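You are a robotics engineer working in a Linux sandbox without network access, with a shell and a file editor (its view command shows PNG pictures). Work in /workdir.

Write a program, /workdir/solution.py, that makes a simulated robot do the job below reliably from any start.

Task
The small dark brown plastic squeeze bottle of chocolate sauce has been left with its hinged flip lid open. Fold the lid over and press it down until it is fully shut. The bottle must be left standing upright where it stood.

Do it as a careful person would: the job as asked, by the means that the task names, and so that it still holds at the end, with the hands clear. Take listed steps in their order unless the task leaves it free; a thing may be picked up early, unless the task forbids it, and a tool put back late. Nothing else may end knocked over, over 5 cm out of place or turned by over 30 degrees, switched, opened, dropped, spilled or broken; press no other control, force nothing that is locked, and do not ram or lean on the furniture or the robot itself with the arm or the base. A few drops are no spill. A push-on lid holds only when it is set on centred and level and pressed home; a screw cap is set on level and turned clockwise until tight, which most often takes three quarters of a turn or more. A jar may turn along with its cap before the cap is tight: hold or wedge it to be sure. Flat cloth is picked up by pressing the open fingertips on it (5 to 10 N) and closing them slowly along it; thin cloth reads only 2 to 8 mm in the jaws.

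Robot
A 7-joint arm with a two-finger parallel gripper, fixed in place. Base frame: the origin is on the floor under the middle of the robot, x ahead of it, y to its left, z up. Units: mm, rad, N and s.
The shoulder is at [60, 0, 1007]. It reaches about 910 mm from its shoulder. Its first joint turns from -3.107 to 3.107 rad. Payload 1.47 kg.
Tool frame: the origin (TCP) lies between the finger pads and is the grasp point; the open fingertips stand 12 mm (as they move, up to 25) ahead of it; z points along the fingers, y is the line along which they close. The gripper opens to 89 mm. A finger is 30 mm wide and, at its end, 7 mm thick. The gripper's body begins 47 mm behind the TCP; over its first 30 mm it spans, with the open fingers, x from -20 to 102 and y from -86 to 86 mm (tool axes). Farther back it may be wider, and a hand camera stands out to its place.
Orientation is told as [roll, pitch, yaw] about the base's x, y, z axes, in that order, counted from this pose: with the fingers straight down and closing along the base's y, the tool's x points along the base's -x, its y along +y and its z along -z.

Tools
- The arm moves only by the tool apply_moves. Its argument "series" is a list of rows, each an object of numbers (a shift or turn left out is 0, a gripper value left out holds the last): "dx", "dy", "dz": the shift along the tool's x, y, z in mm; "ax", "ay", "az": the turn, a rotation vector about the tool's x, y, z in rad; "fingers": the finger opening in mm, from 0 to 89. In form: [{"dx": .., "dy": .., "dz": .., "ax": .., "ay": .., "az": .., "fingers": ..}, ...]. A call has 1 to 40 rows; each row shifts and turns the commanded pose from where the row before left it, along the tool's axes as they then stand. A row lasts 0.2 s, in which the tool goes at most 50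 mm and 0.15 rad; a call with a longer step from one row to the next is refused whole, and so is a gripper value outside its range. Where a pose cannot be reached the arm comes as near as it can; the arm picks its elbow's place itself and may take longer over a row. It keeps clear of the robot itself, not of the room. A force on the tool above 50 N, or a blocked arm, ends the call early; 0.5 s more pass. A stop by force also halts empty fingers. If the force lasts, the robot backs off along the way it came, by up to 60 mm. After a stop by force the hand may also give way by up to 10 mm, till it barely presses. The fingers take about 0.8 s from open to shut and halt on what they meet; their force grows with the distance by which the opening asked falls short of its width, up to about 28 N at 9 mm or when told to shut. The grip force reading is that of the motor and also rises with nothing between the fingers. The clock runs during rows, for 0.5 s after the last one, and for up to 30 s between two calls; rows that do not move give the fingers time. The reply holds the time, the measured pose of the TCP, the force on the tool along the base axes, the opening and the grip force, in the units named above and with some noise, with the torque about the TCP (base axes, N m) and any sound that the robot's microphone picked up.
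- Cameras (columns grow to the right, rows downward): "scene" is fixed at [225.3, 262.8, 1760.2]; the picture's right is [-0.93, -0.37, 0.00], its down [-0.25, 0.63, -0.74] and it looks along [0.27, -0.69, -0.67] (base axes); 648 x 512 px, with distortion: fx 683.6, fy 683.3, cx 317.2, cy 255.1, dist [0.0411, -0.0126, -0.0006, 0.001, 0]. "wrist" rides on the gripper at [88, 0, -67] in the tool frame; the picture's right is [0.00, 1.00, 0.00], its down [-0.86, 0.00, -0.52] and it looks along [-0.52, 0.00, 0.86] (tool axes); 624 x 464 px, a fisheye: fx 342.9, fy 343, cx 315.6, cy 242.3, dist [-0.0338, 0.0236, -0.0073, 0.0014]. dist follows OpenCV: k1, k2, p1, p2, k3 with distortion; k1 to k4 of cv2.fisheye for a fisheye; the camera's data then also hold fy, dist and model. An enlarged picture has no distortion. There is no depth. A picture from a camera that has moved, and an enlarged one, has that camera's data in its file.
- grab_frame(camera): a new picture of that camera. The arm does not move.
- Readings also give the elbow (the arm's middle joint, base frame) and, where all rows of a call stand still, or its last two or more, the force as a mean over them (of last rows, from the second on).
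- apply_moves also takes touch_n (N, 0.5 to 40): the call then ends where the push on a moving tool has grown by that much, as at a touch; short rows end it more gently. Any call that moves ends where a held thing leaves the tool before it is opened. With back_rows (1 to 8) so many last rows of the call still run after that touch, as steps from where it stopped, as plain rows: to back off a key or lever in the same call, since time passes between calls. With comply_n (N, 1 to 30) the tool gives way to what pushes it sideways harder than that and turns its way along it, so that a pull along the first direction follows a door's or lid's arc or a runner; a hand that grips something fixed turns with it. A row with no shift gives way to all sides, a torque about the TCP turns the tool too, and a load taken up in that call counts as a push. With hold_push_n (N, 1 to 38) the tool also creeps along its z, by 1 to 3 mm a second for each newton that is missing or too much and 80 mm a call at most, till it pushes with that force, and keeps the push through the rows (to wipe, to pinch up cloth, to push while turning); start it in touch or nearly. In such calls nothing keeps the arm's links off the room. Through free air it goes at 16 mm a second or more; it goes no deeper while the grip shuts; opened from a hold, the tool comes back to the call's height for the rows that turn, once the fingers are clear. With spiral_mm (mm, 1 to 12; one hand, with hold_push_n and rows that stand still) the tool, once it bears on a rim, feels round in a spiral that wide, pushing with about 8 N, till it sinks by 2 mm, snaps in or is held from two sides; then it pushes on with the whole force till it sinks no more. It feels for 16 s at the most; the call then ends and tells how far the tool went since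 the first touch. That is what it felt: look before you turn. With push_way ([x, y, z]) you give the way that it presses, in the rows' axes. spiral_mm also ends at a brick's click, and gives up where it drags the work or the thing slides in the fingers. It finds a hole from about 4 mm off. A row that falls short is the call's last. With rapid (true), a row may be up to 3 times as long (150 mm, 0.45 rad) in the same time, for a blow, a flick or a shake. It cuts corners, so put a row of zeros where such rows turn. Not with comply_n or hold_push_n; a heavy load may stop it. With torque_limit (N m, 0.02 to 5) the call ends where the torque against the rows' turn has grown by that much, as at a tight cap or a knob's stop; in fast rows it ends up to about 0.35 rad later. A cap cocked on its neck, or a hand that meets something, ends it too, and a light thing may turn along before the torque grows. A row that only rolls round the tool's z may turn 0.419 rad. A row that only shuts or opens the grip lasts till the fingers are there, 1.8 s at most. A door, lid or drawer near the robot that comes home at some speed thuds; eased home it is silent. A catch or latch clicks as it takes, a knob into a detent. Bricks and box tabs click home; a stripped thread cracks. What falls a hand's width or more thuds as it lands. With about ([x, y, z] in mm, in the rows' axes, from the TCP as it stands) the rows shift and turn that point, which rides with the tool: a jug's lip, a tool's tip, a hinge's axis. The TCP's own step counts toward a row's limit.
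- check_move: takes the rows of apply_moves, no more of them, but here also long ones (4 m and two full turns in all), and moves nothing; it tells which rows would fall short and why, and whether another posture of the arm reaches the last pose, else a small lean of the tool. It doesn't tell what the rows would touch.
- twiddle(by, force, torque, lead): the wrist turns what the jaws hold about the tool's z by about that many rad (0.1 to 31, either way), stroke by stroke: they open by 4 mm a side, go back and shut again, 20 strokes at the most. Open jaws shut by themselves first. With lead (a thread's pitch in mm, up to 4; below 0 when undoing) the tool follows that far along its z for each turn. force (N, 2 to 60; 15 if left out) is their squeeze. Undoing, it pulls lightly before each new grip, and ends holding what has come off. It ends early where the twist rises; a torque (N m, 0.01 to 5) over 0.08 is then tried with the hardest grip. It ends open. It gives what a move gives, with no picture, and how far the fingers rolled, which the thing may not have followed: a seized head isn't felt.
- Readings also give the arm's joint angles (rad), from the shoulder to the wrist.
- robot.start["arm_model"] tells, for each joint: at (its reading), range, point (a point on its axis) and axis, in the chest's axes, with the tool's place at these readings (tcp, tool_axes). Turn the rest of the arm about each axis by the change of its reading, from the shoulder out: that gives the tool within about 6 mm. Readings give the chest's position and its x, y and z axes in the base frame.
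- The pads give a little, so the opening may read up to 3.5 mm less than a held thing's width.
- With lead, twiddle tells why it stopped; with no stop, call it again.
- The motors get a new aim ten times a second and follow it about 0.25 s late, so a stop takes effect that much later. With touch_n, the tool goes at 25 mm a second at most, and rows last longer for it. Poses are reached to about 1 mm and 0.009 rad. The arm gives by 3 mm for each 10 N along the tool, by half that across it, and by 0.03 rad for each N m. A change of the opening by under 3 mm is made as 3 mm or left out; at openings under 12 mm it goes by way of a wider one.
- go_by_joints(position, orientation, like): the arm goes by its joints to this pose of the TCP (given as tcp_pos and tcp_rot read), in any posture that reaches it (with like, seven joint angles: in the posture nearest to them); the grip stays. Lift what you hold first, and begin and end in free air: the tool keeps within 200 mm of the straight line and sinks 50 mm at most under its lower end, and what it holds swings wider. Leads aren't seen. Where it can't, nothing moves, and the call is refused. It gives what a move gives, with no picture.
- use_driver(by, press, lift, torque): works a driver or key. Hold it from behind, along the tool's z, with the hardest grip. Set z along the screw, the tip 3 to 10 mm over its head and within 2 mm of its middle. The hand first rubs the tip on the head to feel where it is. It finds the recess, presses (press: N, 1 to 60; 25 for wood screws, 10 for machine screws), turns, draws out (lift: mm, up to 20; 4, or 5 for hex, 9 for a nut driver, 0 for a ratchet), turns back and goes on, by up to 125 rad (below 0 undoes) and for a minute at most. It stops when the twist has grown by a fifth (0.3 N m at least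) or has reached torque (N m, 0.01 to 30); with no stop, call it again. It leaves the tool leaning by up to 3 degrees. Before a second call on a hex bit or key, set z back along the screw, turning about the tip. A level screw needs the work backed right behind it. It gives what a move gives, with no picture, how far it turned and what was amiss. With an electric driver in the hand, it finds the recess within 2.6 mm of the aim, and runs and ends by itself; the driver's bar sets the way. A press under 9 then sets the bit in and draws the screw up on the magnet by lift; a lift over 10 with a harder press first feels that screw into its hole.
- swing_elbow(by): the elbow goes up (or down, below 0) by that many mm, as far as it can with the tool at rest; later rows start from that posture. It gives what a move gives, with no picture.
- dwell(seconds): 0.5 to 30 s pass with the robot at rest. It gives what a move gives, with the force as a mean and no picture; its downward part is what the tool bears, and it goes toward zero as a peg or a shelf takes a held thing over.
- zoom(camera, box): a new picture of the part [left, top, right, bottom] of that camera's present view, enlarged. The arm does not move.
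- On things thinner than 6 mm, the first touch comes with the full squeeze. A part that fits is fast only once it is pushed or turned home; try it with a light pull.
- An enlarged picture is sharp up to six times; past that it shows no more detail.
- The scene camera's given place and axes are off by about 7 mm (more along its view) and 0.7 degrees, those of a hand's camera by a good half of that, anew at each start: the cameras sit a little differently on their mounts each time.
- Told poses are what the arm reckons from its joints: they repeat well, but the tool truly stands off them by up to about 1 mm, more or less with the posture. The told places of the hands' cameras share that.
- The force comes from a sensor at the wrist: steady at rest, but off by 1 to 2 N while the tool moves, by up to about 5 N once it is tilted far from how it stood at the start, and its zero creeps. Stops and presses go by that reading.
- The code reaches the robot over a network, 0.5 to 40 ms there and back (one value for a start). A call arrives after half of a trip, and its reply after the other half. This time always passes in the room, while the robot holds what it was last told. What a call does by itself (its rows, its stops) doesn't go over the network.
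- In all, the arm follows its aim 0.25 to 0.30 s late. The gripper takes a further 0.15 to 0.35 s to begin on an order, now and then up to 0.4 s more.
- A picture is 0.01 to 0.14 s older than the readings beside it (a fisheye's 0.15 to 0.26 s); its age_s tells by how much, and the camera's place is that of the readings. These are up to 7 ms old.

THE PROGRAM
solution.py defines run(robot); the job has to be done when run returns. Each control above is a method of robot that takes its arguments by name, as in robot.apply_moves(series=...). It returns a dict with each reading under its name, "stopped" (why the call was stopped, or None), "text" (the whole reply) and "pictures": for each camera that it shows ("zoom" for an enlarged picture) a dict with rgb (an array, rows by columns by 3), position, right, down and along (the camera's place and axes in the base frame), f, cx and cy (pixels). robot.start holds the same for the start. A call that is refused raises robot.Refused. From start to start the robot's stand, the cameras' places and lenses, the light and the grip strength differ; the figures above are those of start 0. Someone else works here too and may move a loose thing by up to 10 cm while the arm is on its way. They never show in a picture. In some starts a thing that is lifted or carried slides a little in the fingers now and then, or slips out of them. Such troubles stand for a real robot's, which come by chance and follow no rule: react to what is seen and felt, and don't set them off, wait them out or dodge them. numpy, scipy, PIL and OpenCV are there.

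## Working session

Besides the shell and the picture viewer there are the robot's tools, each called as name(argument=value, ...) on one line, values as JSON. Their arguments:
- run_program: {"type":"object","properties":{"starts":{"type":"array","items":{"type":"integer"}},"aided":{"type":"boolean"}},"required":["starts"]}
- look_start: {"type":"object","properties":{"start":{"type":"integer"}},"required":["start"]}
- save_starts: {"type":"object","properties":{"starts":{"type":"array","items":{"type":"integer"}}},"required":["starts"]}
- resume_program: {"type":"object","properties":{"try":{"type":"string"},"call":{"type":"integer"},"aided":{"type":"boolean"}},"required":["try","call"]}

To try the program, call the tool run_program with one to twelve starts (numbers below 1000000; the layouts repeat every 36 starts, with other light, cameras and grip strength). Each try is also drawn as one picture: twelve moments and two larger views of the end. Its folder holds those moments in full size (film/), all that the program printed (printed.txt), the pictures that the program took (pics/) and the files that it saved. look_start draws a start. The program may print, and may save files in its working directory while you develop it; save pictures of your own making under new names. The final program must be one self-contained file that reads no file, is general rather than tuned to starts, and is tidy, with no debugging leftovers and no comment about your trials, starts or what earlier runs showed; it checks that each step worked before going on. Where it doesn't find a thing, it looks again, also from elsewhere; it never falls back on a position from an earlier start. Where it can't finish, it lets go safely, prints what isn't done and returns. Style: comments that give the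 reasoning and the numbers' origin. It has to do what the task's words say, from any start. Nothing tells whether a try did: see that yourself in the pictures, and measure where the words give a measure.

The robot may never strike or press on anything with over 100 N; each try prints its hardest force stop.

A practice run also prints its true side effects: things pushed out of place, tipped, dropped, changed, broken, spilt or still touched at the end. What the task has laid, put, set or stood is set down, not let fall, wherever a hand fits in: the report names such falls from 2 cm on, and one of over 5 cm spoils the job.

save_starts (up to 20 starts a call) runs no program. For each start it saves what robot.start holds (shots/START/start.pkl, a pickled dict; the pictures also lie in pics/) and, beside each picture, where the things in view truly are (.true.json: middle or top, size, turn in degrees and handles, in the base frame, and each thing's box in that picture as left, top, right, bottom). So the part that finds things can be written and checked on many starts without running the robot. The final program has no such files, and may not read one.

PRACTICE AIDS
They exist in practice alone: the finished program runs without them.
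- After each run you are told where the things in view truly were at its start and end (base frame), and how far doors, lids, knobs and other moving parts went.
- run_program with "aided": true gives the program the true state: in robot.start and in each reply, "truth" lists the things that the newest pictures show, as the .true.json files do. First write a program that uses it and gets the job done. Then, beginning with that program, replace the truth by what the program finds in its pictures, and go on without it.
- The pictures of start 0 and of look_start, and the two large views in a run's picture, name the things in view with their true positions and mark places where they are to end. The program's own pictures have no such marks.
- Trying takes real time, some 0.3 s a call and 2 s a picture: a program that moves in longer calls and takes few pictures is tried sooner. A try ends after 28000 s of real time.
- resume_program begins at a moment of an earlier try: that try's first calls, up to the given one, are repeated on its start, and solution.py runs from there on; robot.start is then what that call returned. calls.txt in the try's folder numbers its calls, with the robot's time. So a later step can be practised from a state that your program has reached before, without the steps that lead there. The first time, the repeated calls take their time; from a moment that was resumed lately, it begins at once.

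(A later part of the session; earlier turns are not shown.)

View /workdir/pics/m0.png

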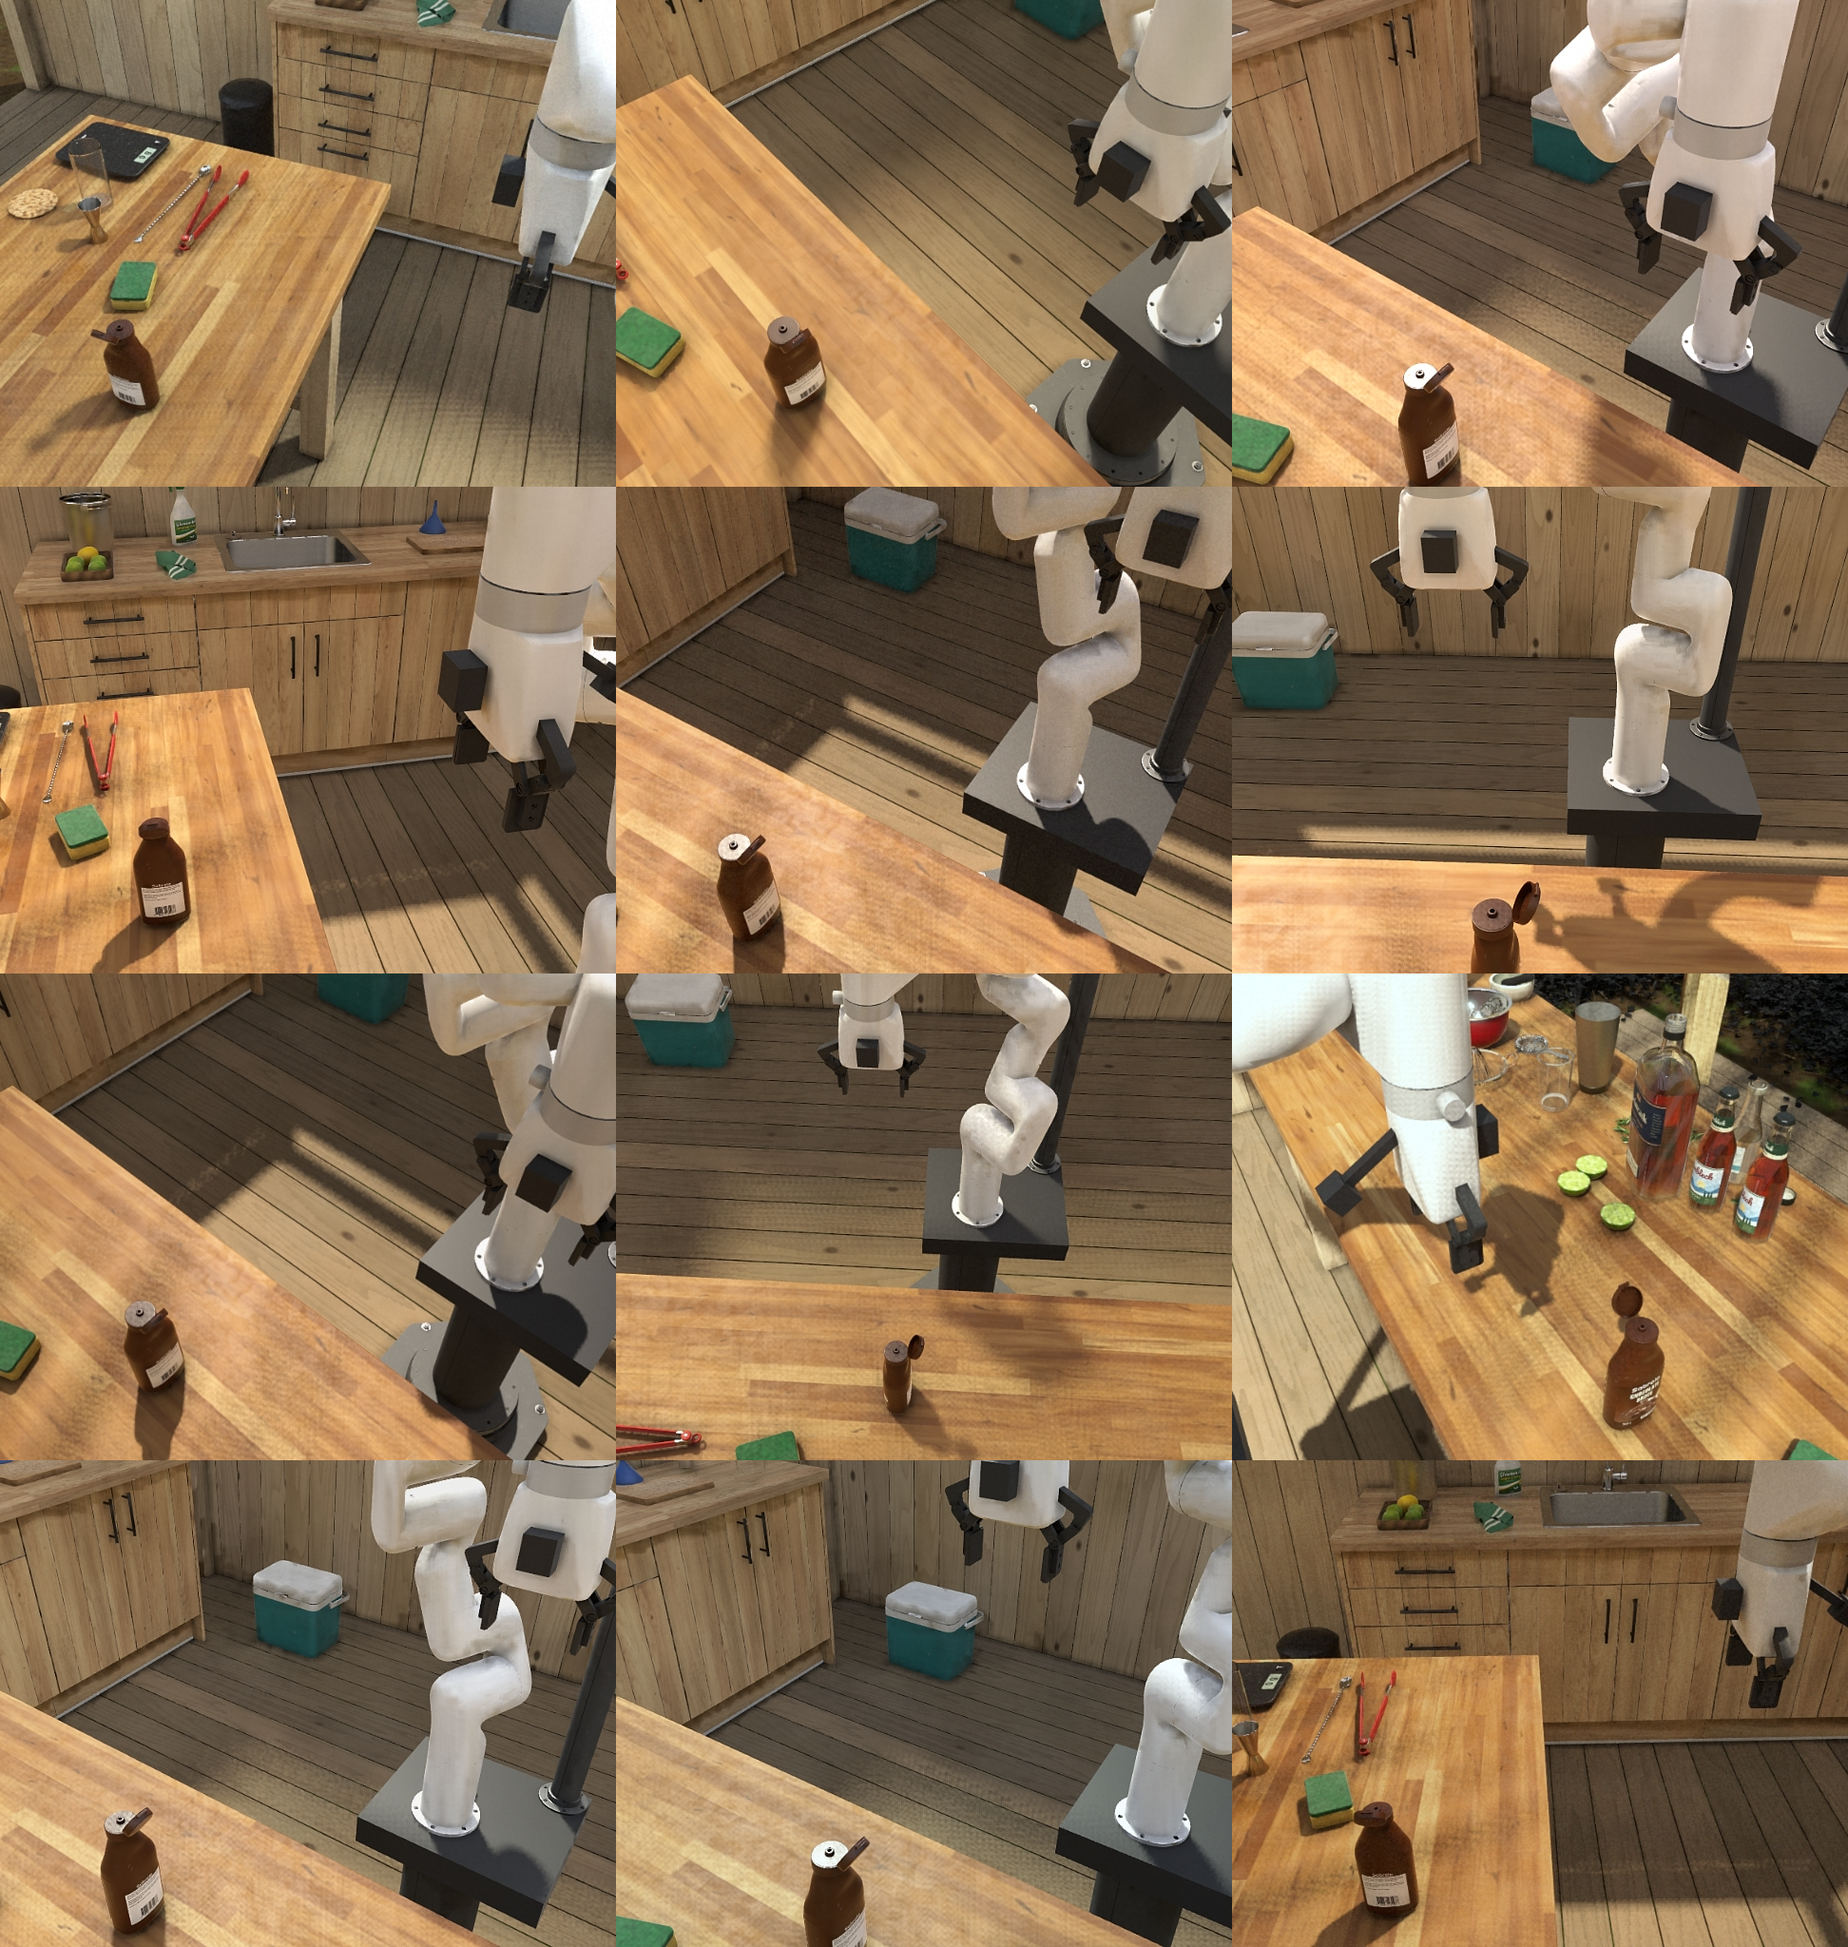

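View /workdir/pics/m1.png

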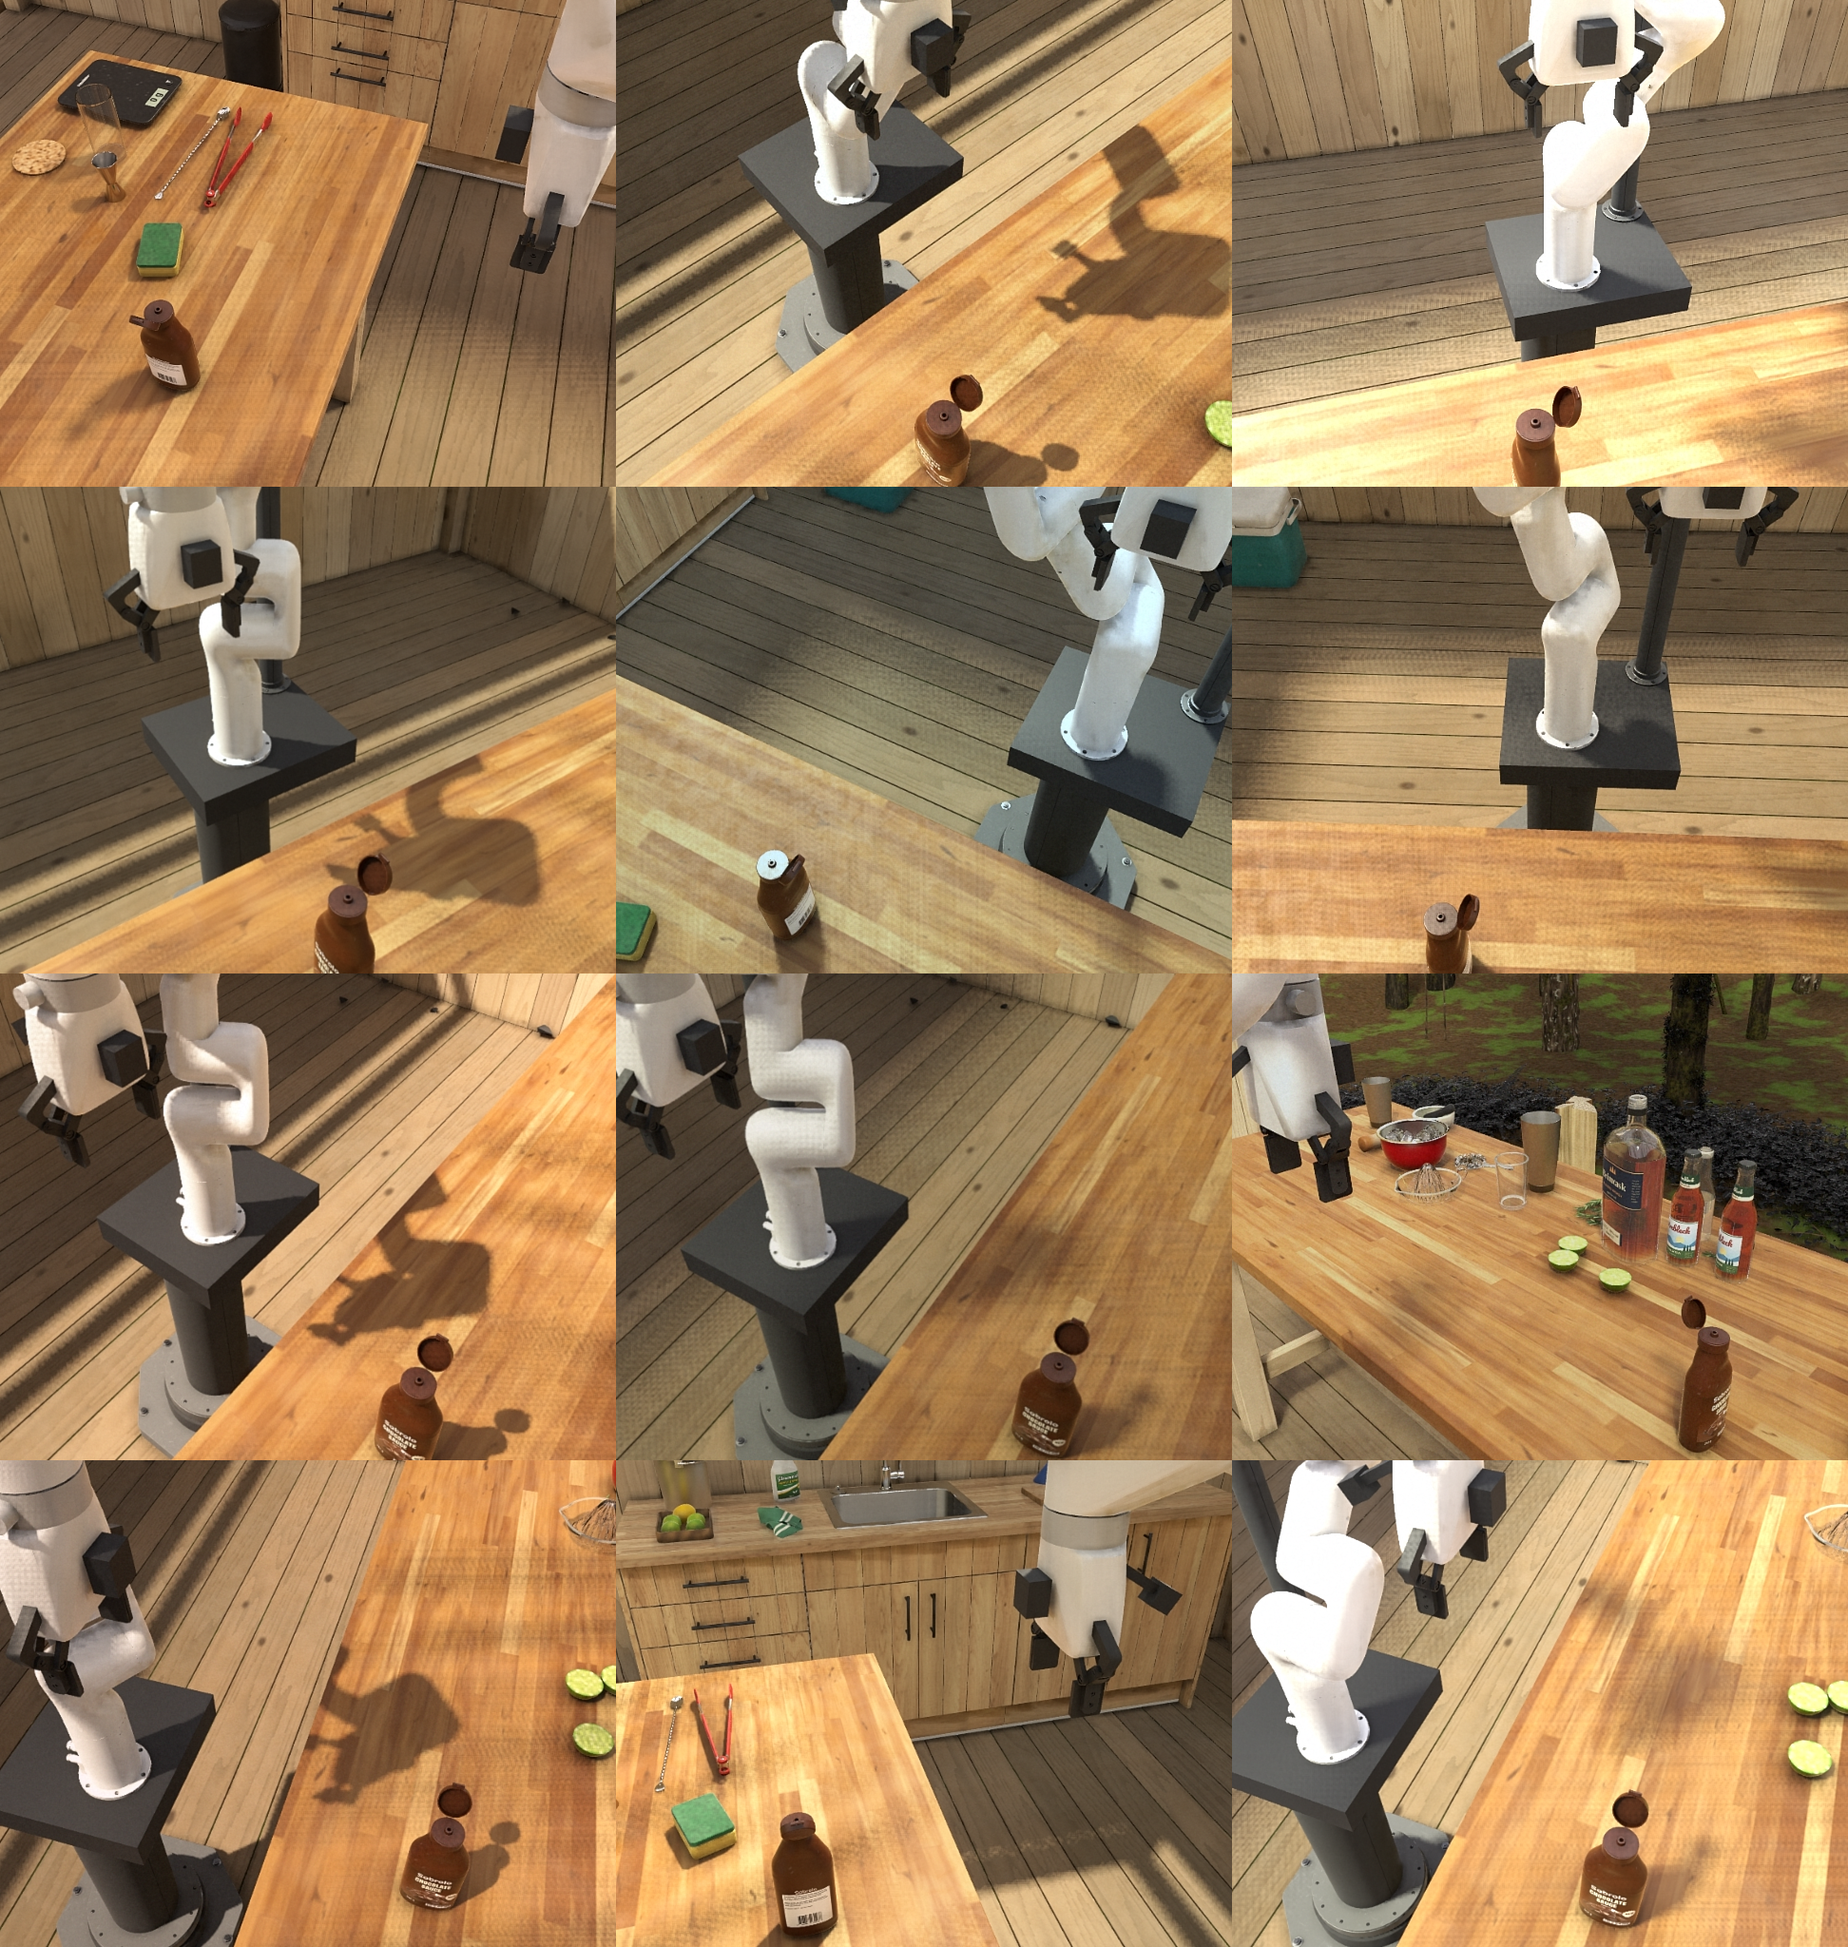

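```bash
cd /workdir; python3 -c "
from PIL import Image
import json
M=Image.new('RGB',(6*320,4*400))
for i,s in enumerate([0,1,2,3,5,8,10,11,13,14,15,18,19,20,21,22,23,24,25,28,29,30,32,34]):
    b=json.load(open(f'shots/{s}/pics/000_scene.true.json'))['things'][0]['box']
    cx,cy=(b[0]+b[2])//2,(b[1]+b[3])//2
    M.paste(Image.open(f'shots/{s}/pics/000_scene.png').crop((cx-50,cy-35,cx+50,cy+90)).resize((320,400),Image.LANCZOS),(320*(i%6),400*(i//6)))
M.save(f'pics/crop.png')
"
```

```text
(no output)
```

View /workdir/pics/crop.png

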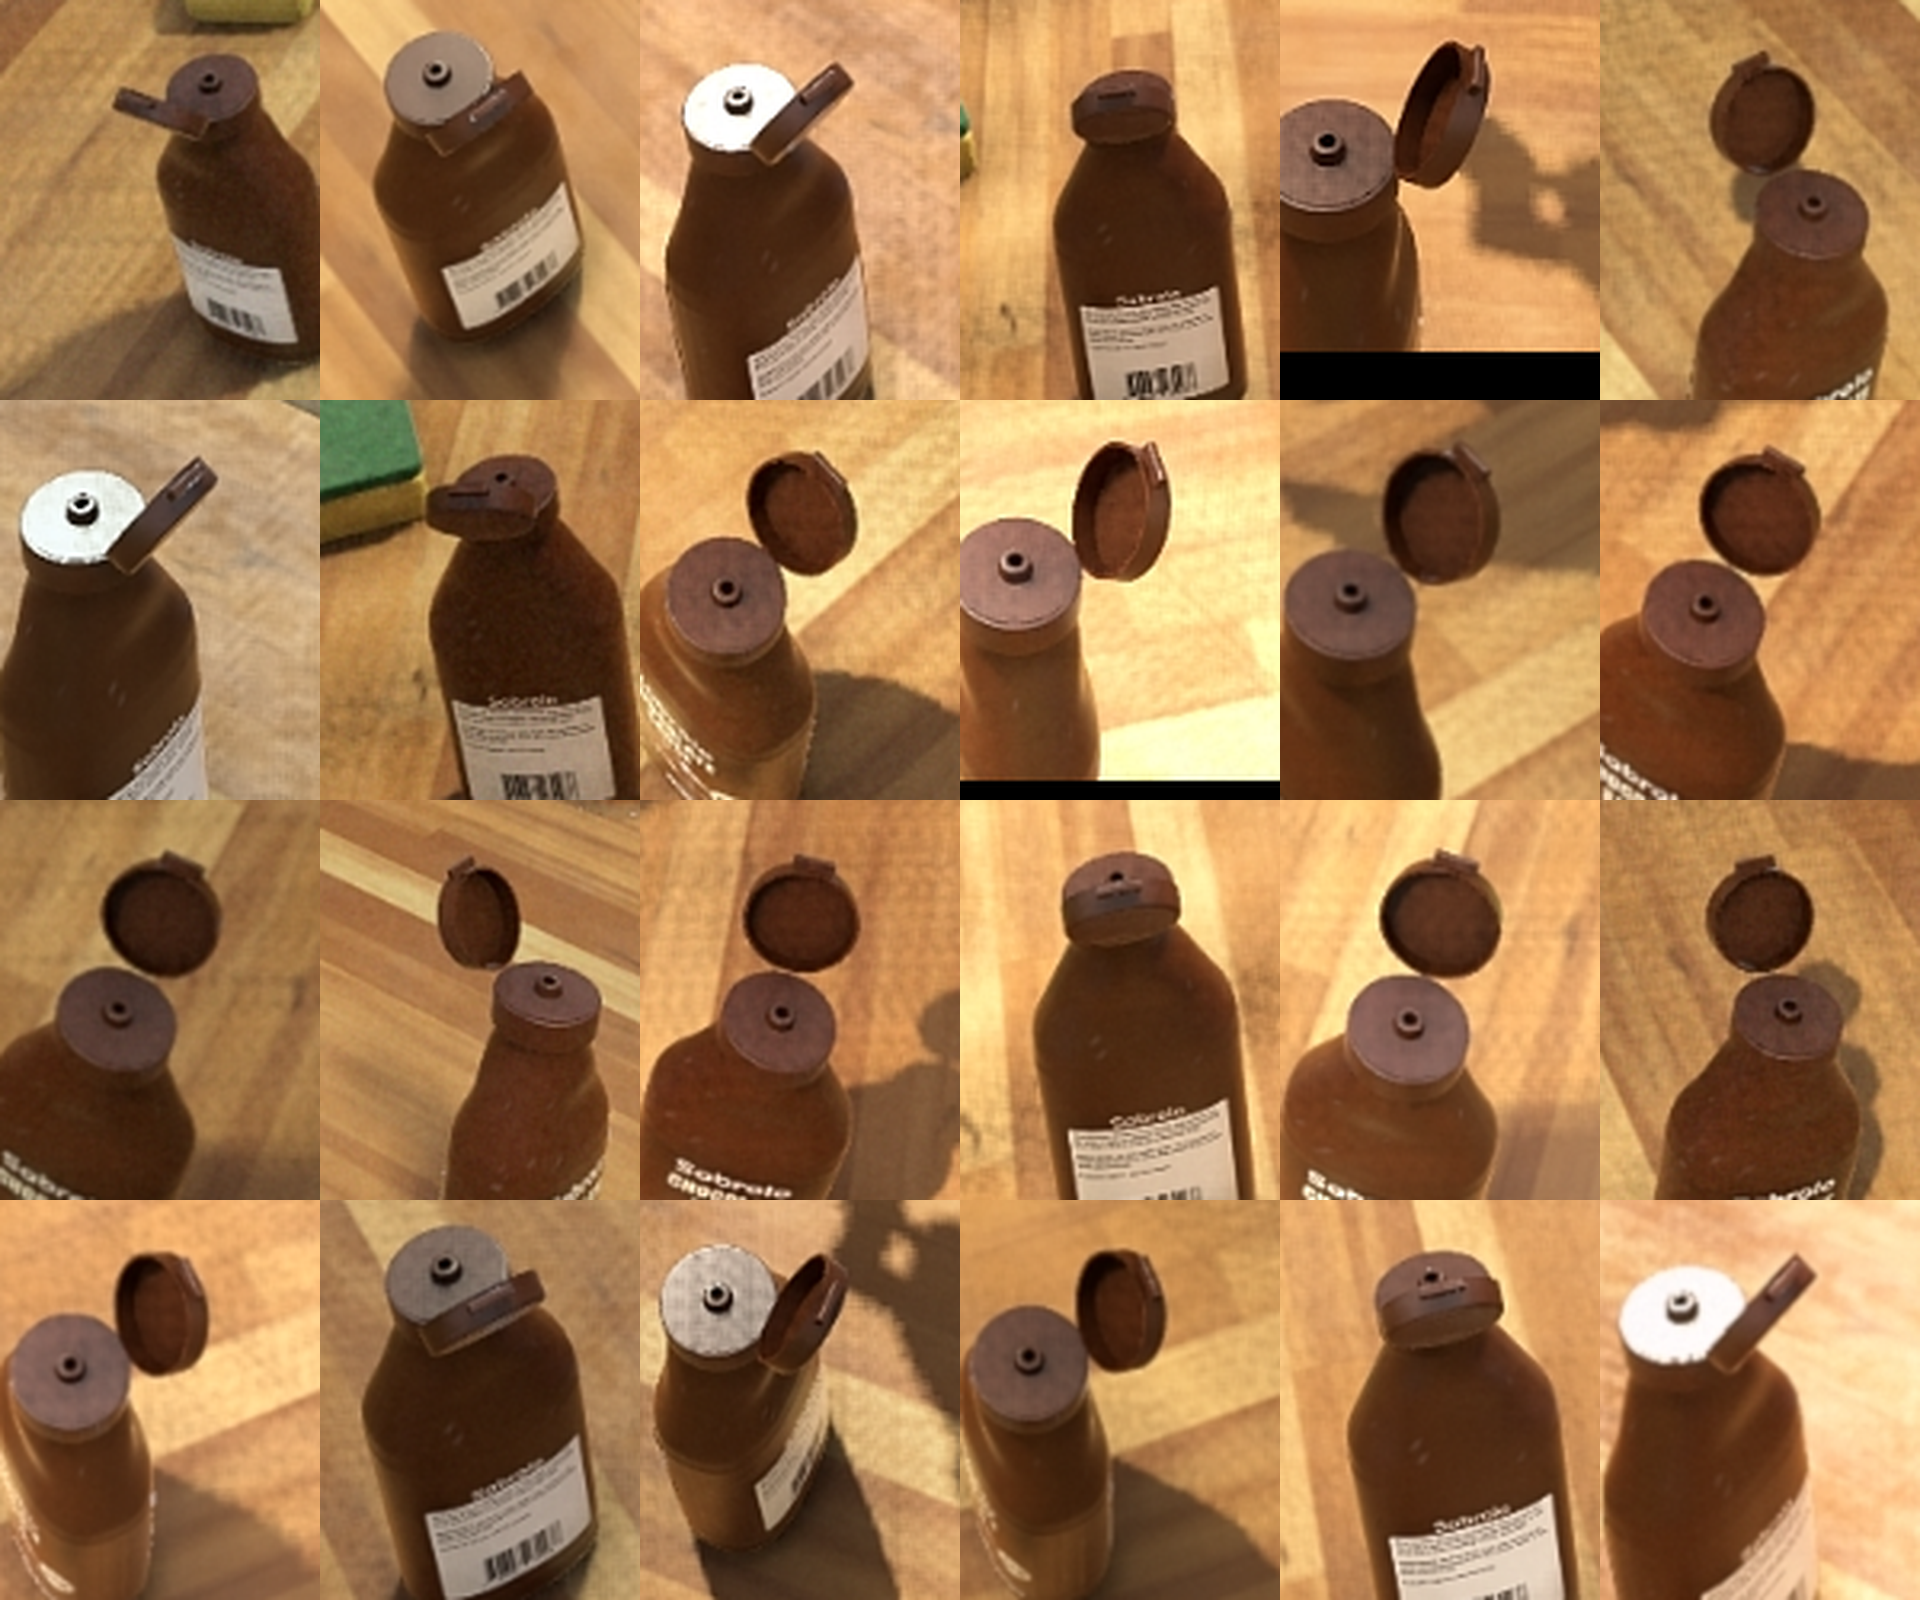

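```bash
cd /workdir; mkdir -p dev; cat > dev/base.py <<'EOF'
import numpy as np, pickle, json
from scipy.spatial.transform import Rotation as Rot
DOWN = np.diag([-1.0, 1.0, -1.0])
def tool_axes(rpy): return Rot.from_euler('xyz', rpy).as_matrix() @ DOWN
class Arm:
    def __init__(s, robot): s.r = robot; s.last = robot.start
    @property
    def pos(s): return np.array(s.last['tcp_pos'], float)
    @property
    def axes(s): return tool_axes(s.last['tcp_rot'])
    def go(s, pts, axes=None, step=40., fingers=None, still=0, **kw):
        p, R = s.pos, s.axes
        if axes is None: axes = R
        rows = []
        for q in np.atleast_2d(pts):
            turn = Rot.from_matrix(R.T @ axes).as_rotvec()
            n = max(1, int(np.ceil(max(np.linalg.norm(q - p) / step, np.linalg.norm(turn) / 0.13))))
            d = (q - p) / n
            for i in range(n):
                rows.append(dict(zip(('dx','dy','dz','ax','ay','az'), map(float, (*(R.T @ d), *(turn / n))))))
                R = R @ Rot.from_rotvec(turn / n).as_matrix()
            p = q
        if fingers is not None: rows[0]['fingers'] = fingers
        rows += [{'dx':0}] * still
        for i in range(0, len(rows), 40):
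            s.last = s.r.apply_moves(series=rows[i:i+40], **kw)
            if s.last['stopped']: break
        return s.last
def show(tag, r):
    print(tag, r['time'], r['tcp_pos'], r['tcp_rot'], r['ft_force'], r['ft_torque'], r['grip_width'], r['stopped'], list(r.get('pictures', {})))
    for t in (r.get('truth') or []): print('    ', {k: v for k, v in t.items() if k not in ('box','moves','shut_open','size')})
EOF
cat dev/base.py > solution.py; cat >> solution.py <<'EOF'
def run(robot):
    a = Arm(robot)
    print(robot.start['truth'])
    lid = [t for t in robot.start['truth'] if 'lid' in t['name']][0]
    pv = np.array(lid['pivot']); c = pv + [0, -19, -1]
    r = a.go(c + [0, 0, 160], DOWN); show('hover', r); print(r['text'])
    r = robot.grab_frame(camera='wrist'); print(r.keys()); print(r['text'])
    r = a.go(c + [0, 0, 80], DOWN, still=2); show('hover', r)
    r = robot.grab_frame(camera='wrist'); show('g', r)
    r = robot.zoom(camera='wrist', box=[215,140,475,340]); print(r['text'], {k:v for k,v in r['pictures']['zoom'].items() if k!='rgb'}, r['pictures']['zoom']['rgb'].shape)
    r = a.go(c + [0, 0, 80], DOWN, fingers=0, still=6); show('shut', r)
    r = robot.grab_frame(camera='wrist'); show('g', r)
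    r = a.go(c + [-90, 0, 40], tool_axes([0,-0.6,0]), fingers=89, still=3); show('side', r)
    r = robot.grab_frame(camera='wrist'); show('g', r)
    r = robot.zoom(camera='wrist', box=[215,140,475,340])
    r = a.go(c + [0, 0, 80], DOWN, fingers=0, still=3); show('back', r)
    r = a.go(c + [0, 62, 80], DOWN); show('behind', r)
    r = a.go(c + [0, 62, 42], DOWN, step=10, still=2); show('behind', r)
    r = robot.grab_frame(camera='wrist'); show('g', r)
    for y in range(52, -10, -8):
        r = a.go(c + [0, y, 42], DOWN, step=2, still=2); show('sweep', r)
        r = robot.grab_frame(camera='wrist'); show('g', r)
    r = a.go(c + [0, y, 80], DOWN, step=10, still=2); show('up', r)
    r = robot.grab_frame(camera='wrist'); show('g', r)
EOF
```

```text
(no output)
```

run_program(starts=[2], aided=true)

```text
start 2: the program crashed; ended at 4 s after 4 calls; force stops 0; side effects: none; picture: runs/003_start2/film.png
truly, at the start (base frame, mm): chocolate sauce bottle flip lid middle [620.0, -119.0, 1083.0], turned to 120.0 degrees (shut 0.0, open 150.0); chocolate sauce bottle middle [620.0, -150.0, 983.0], turned 0.0 degrees
truly, at the end (base frame, mm): chocolate sauce bottle flip lid middle [620.0, -119.0, 1083.0], turned to 120.0 degrees (shut 0.0, open 150.0); chocolate sauce bottle middle [620.0, -150.0, 983.0], turned 0.0 degrees; sponge middle [750.0, -350.0, 916.0]; lime half middle [820.0, 153.0, 913.0], turned 10.0 degrees
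truly, parts that move: chocolate sauce bottle flip lid turns from 0 (shut) to 150 (open) degrees: 120 at the start, 120 to 120 on the way, 120 at the end
[620.0, -111.0, 1102.0]], 'axis': [-1.0, 0.0, 0.0], 'pivot': [620.0, -131.0, 1067.0], 'now': 120.0}
     {'name': 'chocolate sauce bottle', 'centre': [620.0, -150.0, 983.0], 'yaw': 0.0, 'tilt': 0, 'foot_top_z': [900.0, 1066.0]}
     {'name': 'sponge', 'centre': [750.0, -350.0, 916.0], 'corners': [[793.0, -382.0, 903.0], [763.0, -298.0, 903.0], [706.0, -318.0, 917.0], [737.0, -403.0, 929.0]], 'top_z': 932.0}
time: 2.0
tcp_pos: [580.9, -96.0, 1221.8]
tcp_rot: [0.002, -0.002, 0.0]
ft_force: [0.1, -0.1, -0.2]
ft_torque: [0.02, 0.0, 0.0]
grip_width: 88.7
grip_force: 0.1
joint angles: [2.663, -0.75, -1.641, 0.401, -1.117, 2.283, -3.077]
elbow: [264.2, -47.0, 1219.0]
out of reach, approached as far as the arm can: row 7 (row 7: joint 7 at its end (1 is at the shoulder); short by 31.0 mm and 0.0 rad)
joints allow a turn about the tool's z of: [6.109, 0.0]
chest position: [-0.1, -0.0, 1006.8]
chest axes: [[1.0, 0.0, 0.0], [0.0, 1.0, 0.0], [0.0, 0.0, 1.0]]
dict_keys(['stopped', 'text', 'taken', 'truth', 'pictures'])
taken
hover 3.7 [619.4, -150.7, 1146.2] [0.0, -0.002, 0.0] [0.2, -0.1, 0.2] [0.02, 0.02, 0.01] 88.7 None []
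     {'name': 'chocolate sauce bottle flip lid', 'centre': [620.0, -119.0, 1083.0], 'handles': [[620.0, -111.0, 1102.0]], 'axis': [-1.0, 0.0, 0.0], 'pivot': [620.0, -131.0, 1067.0], 'now': 120.0}
     {'name': 'chocolate sauce bottle', 'centre': [620.0, -150.0, 983.0], 'yaw': 0.0, 'tilt': 0, 'foot_top_z': [900.0, 1066.0]}
     {'name': 'sponge', 'centre': [750.0, -350.0, 916.0], 'corners': [[793.0, -382.0, 903.0], [763.0, -298.0, 903.0], [706.0, -318.0, 917.0], [737.0, -403.0, 929.0]], 'top_z': 932.0}
     {'name': 'twist-off cap', 'centre': [1006.0, 26.0, 1124.0], 'yaw': -138.0, 'tilt': 0, 'foot_top_z': [1121.0, 1128.0]}
     {'name': 'lime half', 'centre': [820.0, 153.0, 913.0], 'yaw': 10.0, 'tilt': 0, 'foot_top_z': [900.0, 926.0]}
Traceback (most recent call last):
  File "solution.py", line 40, in run
    r = robot.grab_frame(camera='wrist'); show('g', r)
                                          ~~~~^^^^^^^^
  File "solution.py", line 30, in show
    print(tag, r['time'], r['tcp_pos'], r['tcp_rot'], r['ft_force'], r['ft_torque'], r['grip_width'], r['stopped'], list(r.get('pictures', {})))
               ~^^^^^^^^
KeyError: 'time'
```

View /workdir/runs/003_start2/film.png

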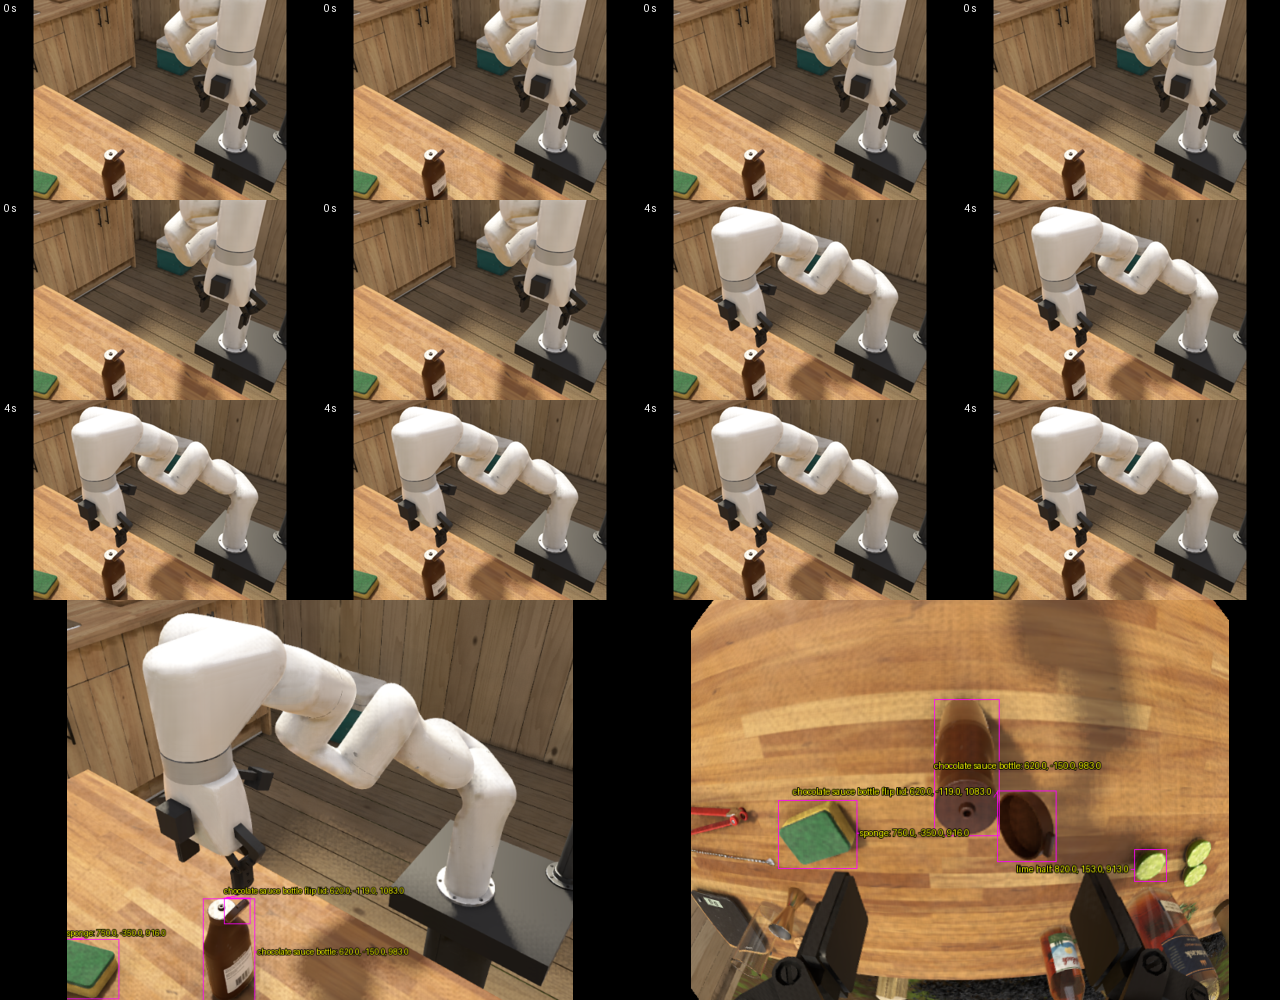

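```bash
cd /workdir; cat >> dev/base.py <<'EOF'
def lean(az, t):
    z = np.array([np.sin(t)*np.cos(az), np.sin(t)*np.sin(az), -np.cos(t)])
    x = np.array([np.cos(t)*np.cos(az), np.cos(t)*np.sin(az), np.sin(t)])
    return np.column_stack([x, np.cross(z, x), z])
def rpy(R): return Rot.from_matrix(R @ DOWN).as_euler('xyz').tolist()
def tr(robot):
    r = robot.grab_frame(camera='wrist')
    for t in r['truth']:
        if 'chocolate' in t['name']: print('      ', {k: v for k, v in t.items() if k in ('centre','now','tilt','yaw','pivot')}, end='')
    print()
def show(tag, r):
    print(tag, r['time'], r['tcp_pos'], r['tcp_rot'], r['ft_force'], r['ft_torque'], r['grip_width'], r['stopped'], {k:r[k] for k in r if k not in ('stopped','text','time','tcp_pos','tcp_rot','ft_force','ft_torque','grip_width','grip_force','joint angles','elbow','chest position','chest axes','pictures','truth')})
EOF
cat dev/base.py > solution.py; cat >> solution.py <<'EOF'
def run(robot):
    a = Arm(robot)
    R = lean(0, np.radians(30))
    r = robot.go_by_joints(position=[450,-120,1250], orientation=rpy(lean(-0.3,np.radians(55))), like=[-0.3,-0.3,0,1.6,0,1.0,0]); a.last = r; print(r['text']); tr(robot)
    lid = [t for t in robot.start['truth'] if 'lid' in t['name']][0]
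    pv = np.array(lid['pivot']); c = pv + [0, -19, -1]
    P = R @ [-15,0,25]
    r = a.go(c + [-43, 0, 90], R, still=2); show('hover', r); print(r['text']); tr(robot)
    r = robot.zoom(camera='wrist', box=[215,165,415,315]); print(r['text'], {k:v for k,v in r['pictures']['zoom'].items() if k!='rgb'}, r['pictures']['zoom']['rgb'].shape)
    r = a.go(c + [0, 65, 70] - P, R, fingers=0, still=6); show('shut', r); tr(robot)
    r = a.go(c + [0, 65, 22] - P, R, step=10, still=2); show('behind', r); tr(robot)
    for y in range(54, -1, -6):
        r = a.go(c + [0, y, 22] - P, R, step=2, still=3); show('sweep', r); tr(robot)
    r = a.go(c + [0, y, 60] - P, R, step=10, still=2); show('up', r); tr(robot)
    r = a.go(c + [0, 0, 22] - P, R, step=10, still=2); show('dn', r); tr(robot)
    for z in range(18, -3, -2):
        r = a.go(c + [0, 0, z] - P, R, step=1, still=3); show('press', r); tr(robot)
        if r['ft_force'][2] > 25: break
    r = a.go(c + [0, y, 60] - P, R, step=10, still=2); show('up', r); tr(robot)
EOF
```

```text
(no output)
```

run_program(starts=[2], aided=true)

```text
start 2: the program ran to its end; ended at 56 s after 57 calls; force stops 0; side effects: chocolate sauce tipped; chocolate sauce was pushed out of place; picture: runs/004_start2/film.png
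truly, at the start (base frame, mm): chocolate sauce bottle flip lid middle [620.0, -119.0, 1083.0], turned to 120.0 degrees (shut 0.0, open 150.0); chocolate sauce bottle middle [620.0, -150.0, 983.0], turned 0.0 degrees
truly, at the end (base frame, mm): chocolate sauce bottle flip lid middle [611.0, -348.0, 957.0], turned to 134.4 degrees (shut 0.0, open 150.0); chocolate sauce bottle middle [616.0, -252.0, 923.0], turned -2.0 degrees; sponge middle [750.0, -350.0, 916.0]; lime half middle [820.0, 153.0, 913.0], turned 10.0 degrees
truly, parts that move: chocolate sauce bottle flip lid turns from 0 (shut) to 150 (open) degrees: 120 at the start, 108.5 to 136.1 on the way, 134.4 at the end
90}
press 44.4 [620.5, -150.1, 1103.2] [-0.005, 0.527, 3.131] [-0.6, -1.3, 0.6] [0.17, -0.04, 0.1] 0.0 None {'mean force': [-0.6, -1.31, 0.55], "joints allow a turn about the tool's z of": [3.316, -2.618]}
       {'centre': [611.0, -348.0, 957.0], 'pivot': [612.0, -336.0, 941.0], 'now': 134.4}       {'centre': [616.0, -252.0, 923.0], 'yaw': -2.0, 'tilt': 90}
press 46.2 [620.3, -150.4, 1101.0] [0.003, 0.531, -3.14] [-0.6, -1.4, 0.8] [0.19, -0.01, 0.11] 0.0 None {'mean force': [-0.59, -1.37, 0.84], "joints allow a turn about the tool's z of": [3.316, -2.618]}
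       {'centre': [611.0, -348.0, 957.0], 'pivot': [612.0, -336.0, 941.0], 'now': 134.4}       {'centre': [616.0, -252.0, 923.0], 'yaw': -2.0, 'tilt': 90}
press 47.9 [619.8, -149.5, 1099.7] [0.002, 0.52, -3.14] [-0.5, -1.4, 0.7] [0.19, -0.01, 0.11] 0.0 None {'mean force': [-0.47, -1.38, 0.73], "joints allow a turn about the tool's z of": [3.316, -2.618]}
       {'centre': [611.0, -348.0, 957.0], 'pivot': [612.0, -336.0, 941.0], 'now': 134.4}       {'centre': [616.0, -252.0, 923.0], 'yaw': -2.0, 'tilt': 90}
press 49.7 [620.5, -149.9, 1097.4] [0.002, 0.519, -3.14] [-0.4, -1.3, 0.7] [0.16, 0.01, 0.11] 0.0 None {'mean force': [-0.33, -1.34, 0.67], "joints allow a turn about the tool's z of": [3.491, -2.618]}
       {'centre': [611.0, -348.0, 957.0], 'pivot': [612.0, -336.0, 941.0], 'now': 134.4}       {'centre': [616.0, -252.0, 923.0], 'yaw': -2.0, 'tilt': 90}
press 51.5 [620.8, -149.8, 1095.2] [-0.005, 0.527, 3.14] [-0.5, -1.5, 0.7] [0.21, -0.01, 0.12] 0.0 None {'mean force': [-0.54, -1.44, 0.72], "joints allow a turn about the tool's z of": [3.491, -2.618]}
       {'centre': [611.0, -348.0, 957.0], 'pivot': [612.0, -336.0, 941.0], 'now': 134.4}       {'centre': [616.0, -252.0, 923.0], 'yaw': -2.0, 'tilt': 90}
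press 53.4 [620.5, -150.0, 1093.1] [0.002, 0.52, -3.14] [-0.4, -1.4, 1.0] [0.19, 0.02, 0.1] 0.0 None {'mean force': [-0.43, -1.4, 0.95], "joints allow a turn about the tool's z of": [3.491, -2.618]}
       {'centre': [611.0, -348.0, 957.0], 'pivot': [612.0, -336.0, 941.0], 'now': 134.4}       {'centre': [616.0, -252.0, 923.0], 'yaw': -2.0, 'tilt': 90}
up 55.8 [620.3, -150.7, 1155.0] [-0.004, 0.527, 3.14] [-0.8, -1.1, 0.7] [0.15, -0.04, 0.08] 0.0 None {'mean force': [-0.81, -1.21, 0.81], "joints allow a turn about the tool's z of": [3.316, -2.618]}
       {'centre': [611.0, -348.0, 957.0], 'pivot': [612.0, -336.0, 941.0], 'now': 134.4}       {'centre': [616.0, -252.0, 923.0], 'yaw': -2.0, 'tilt': 90}
```

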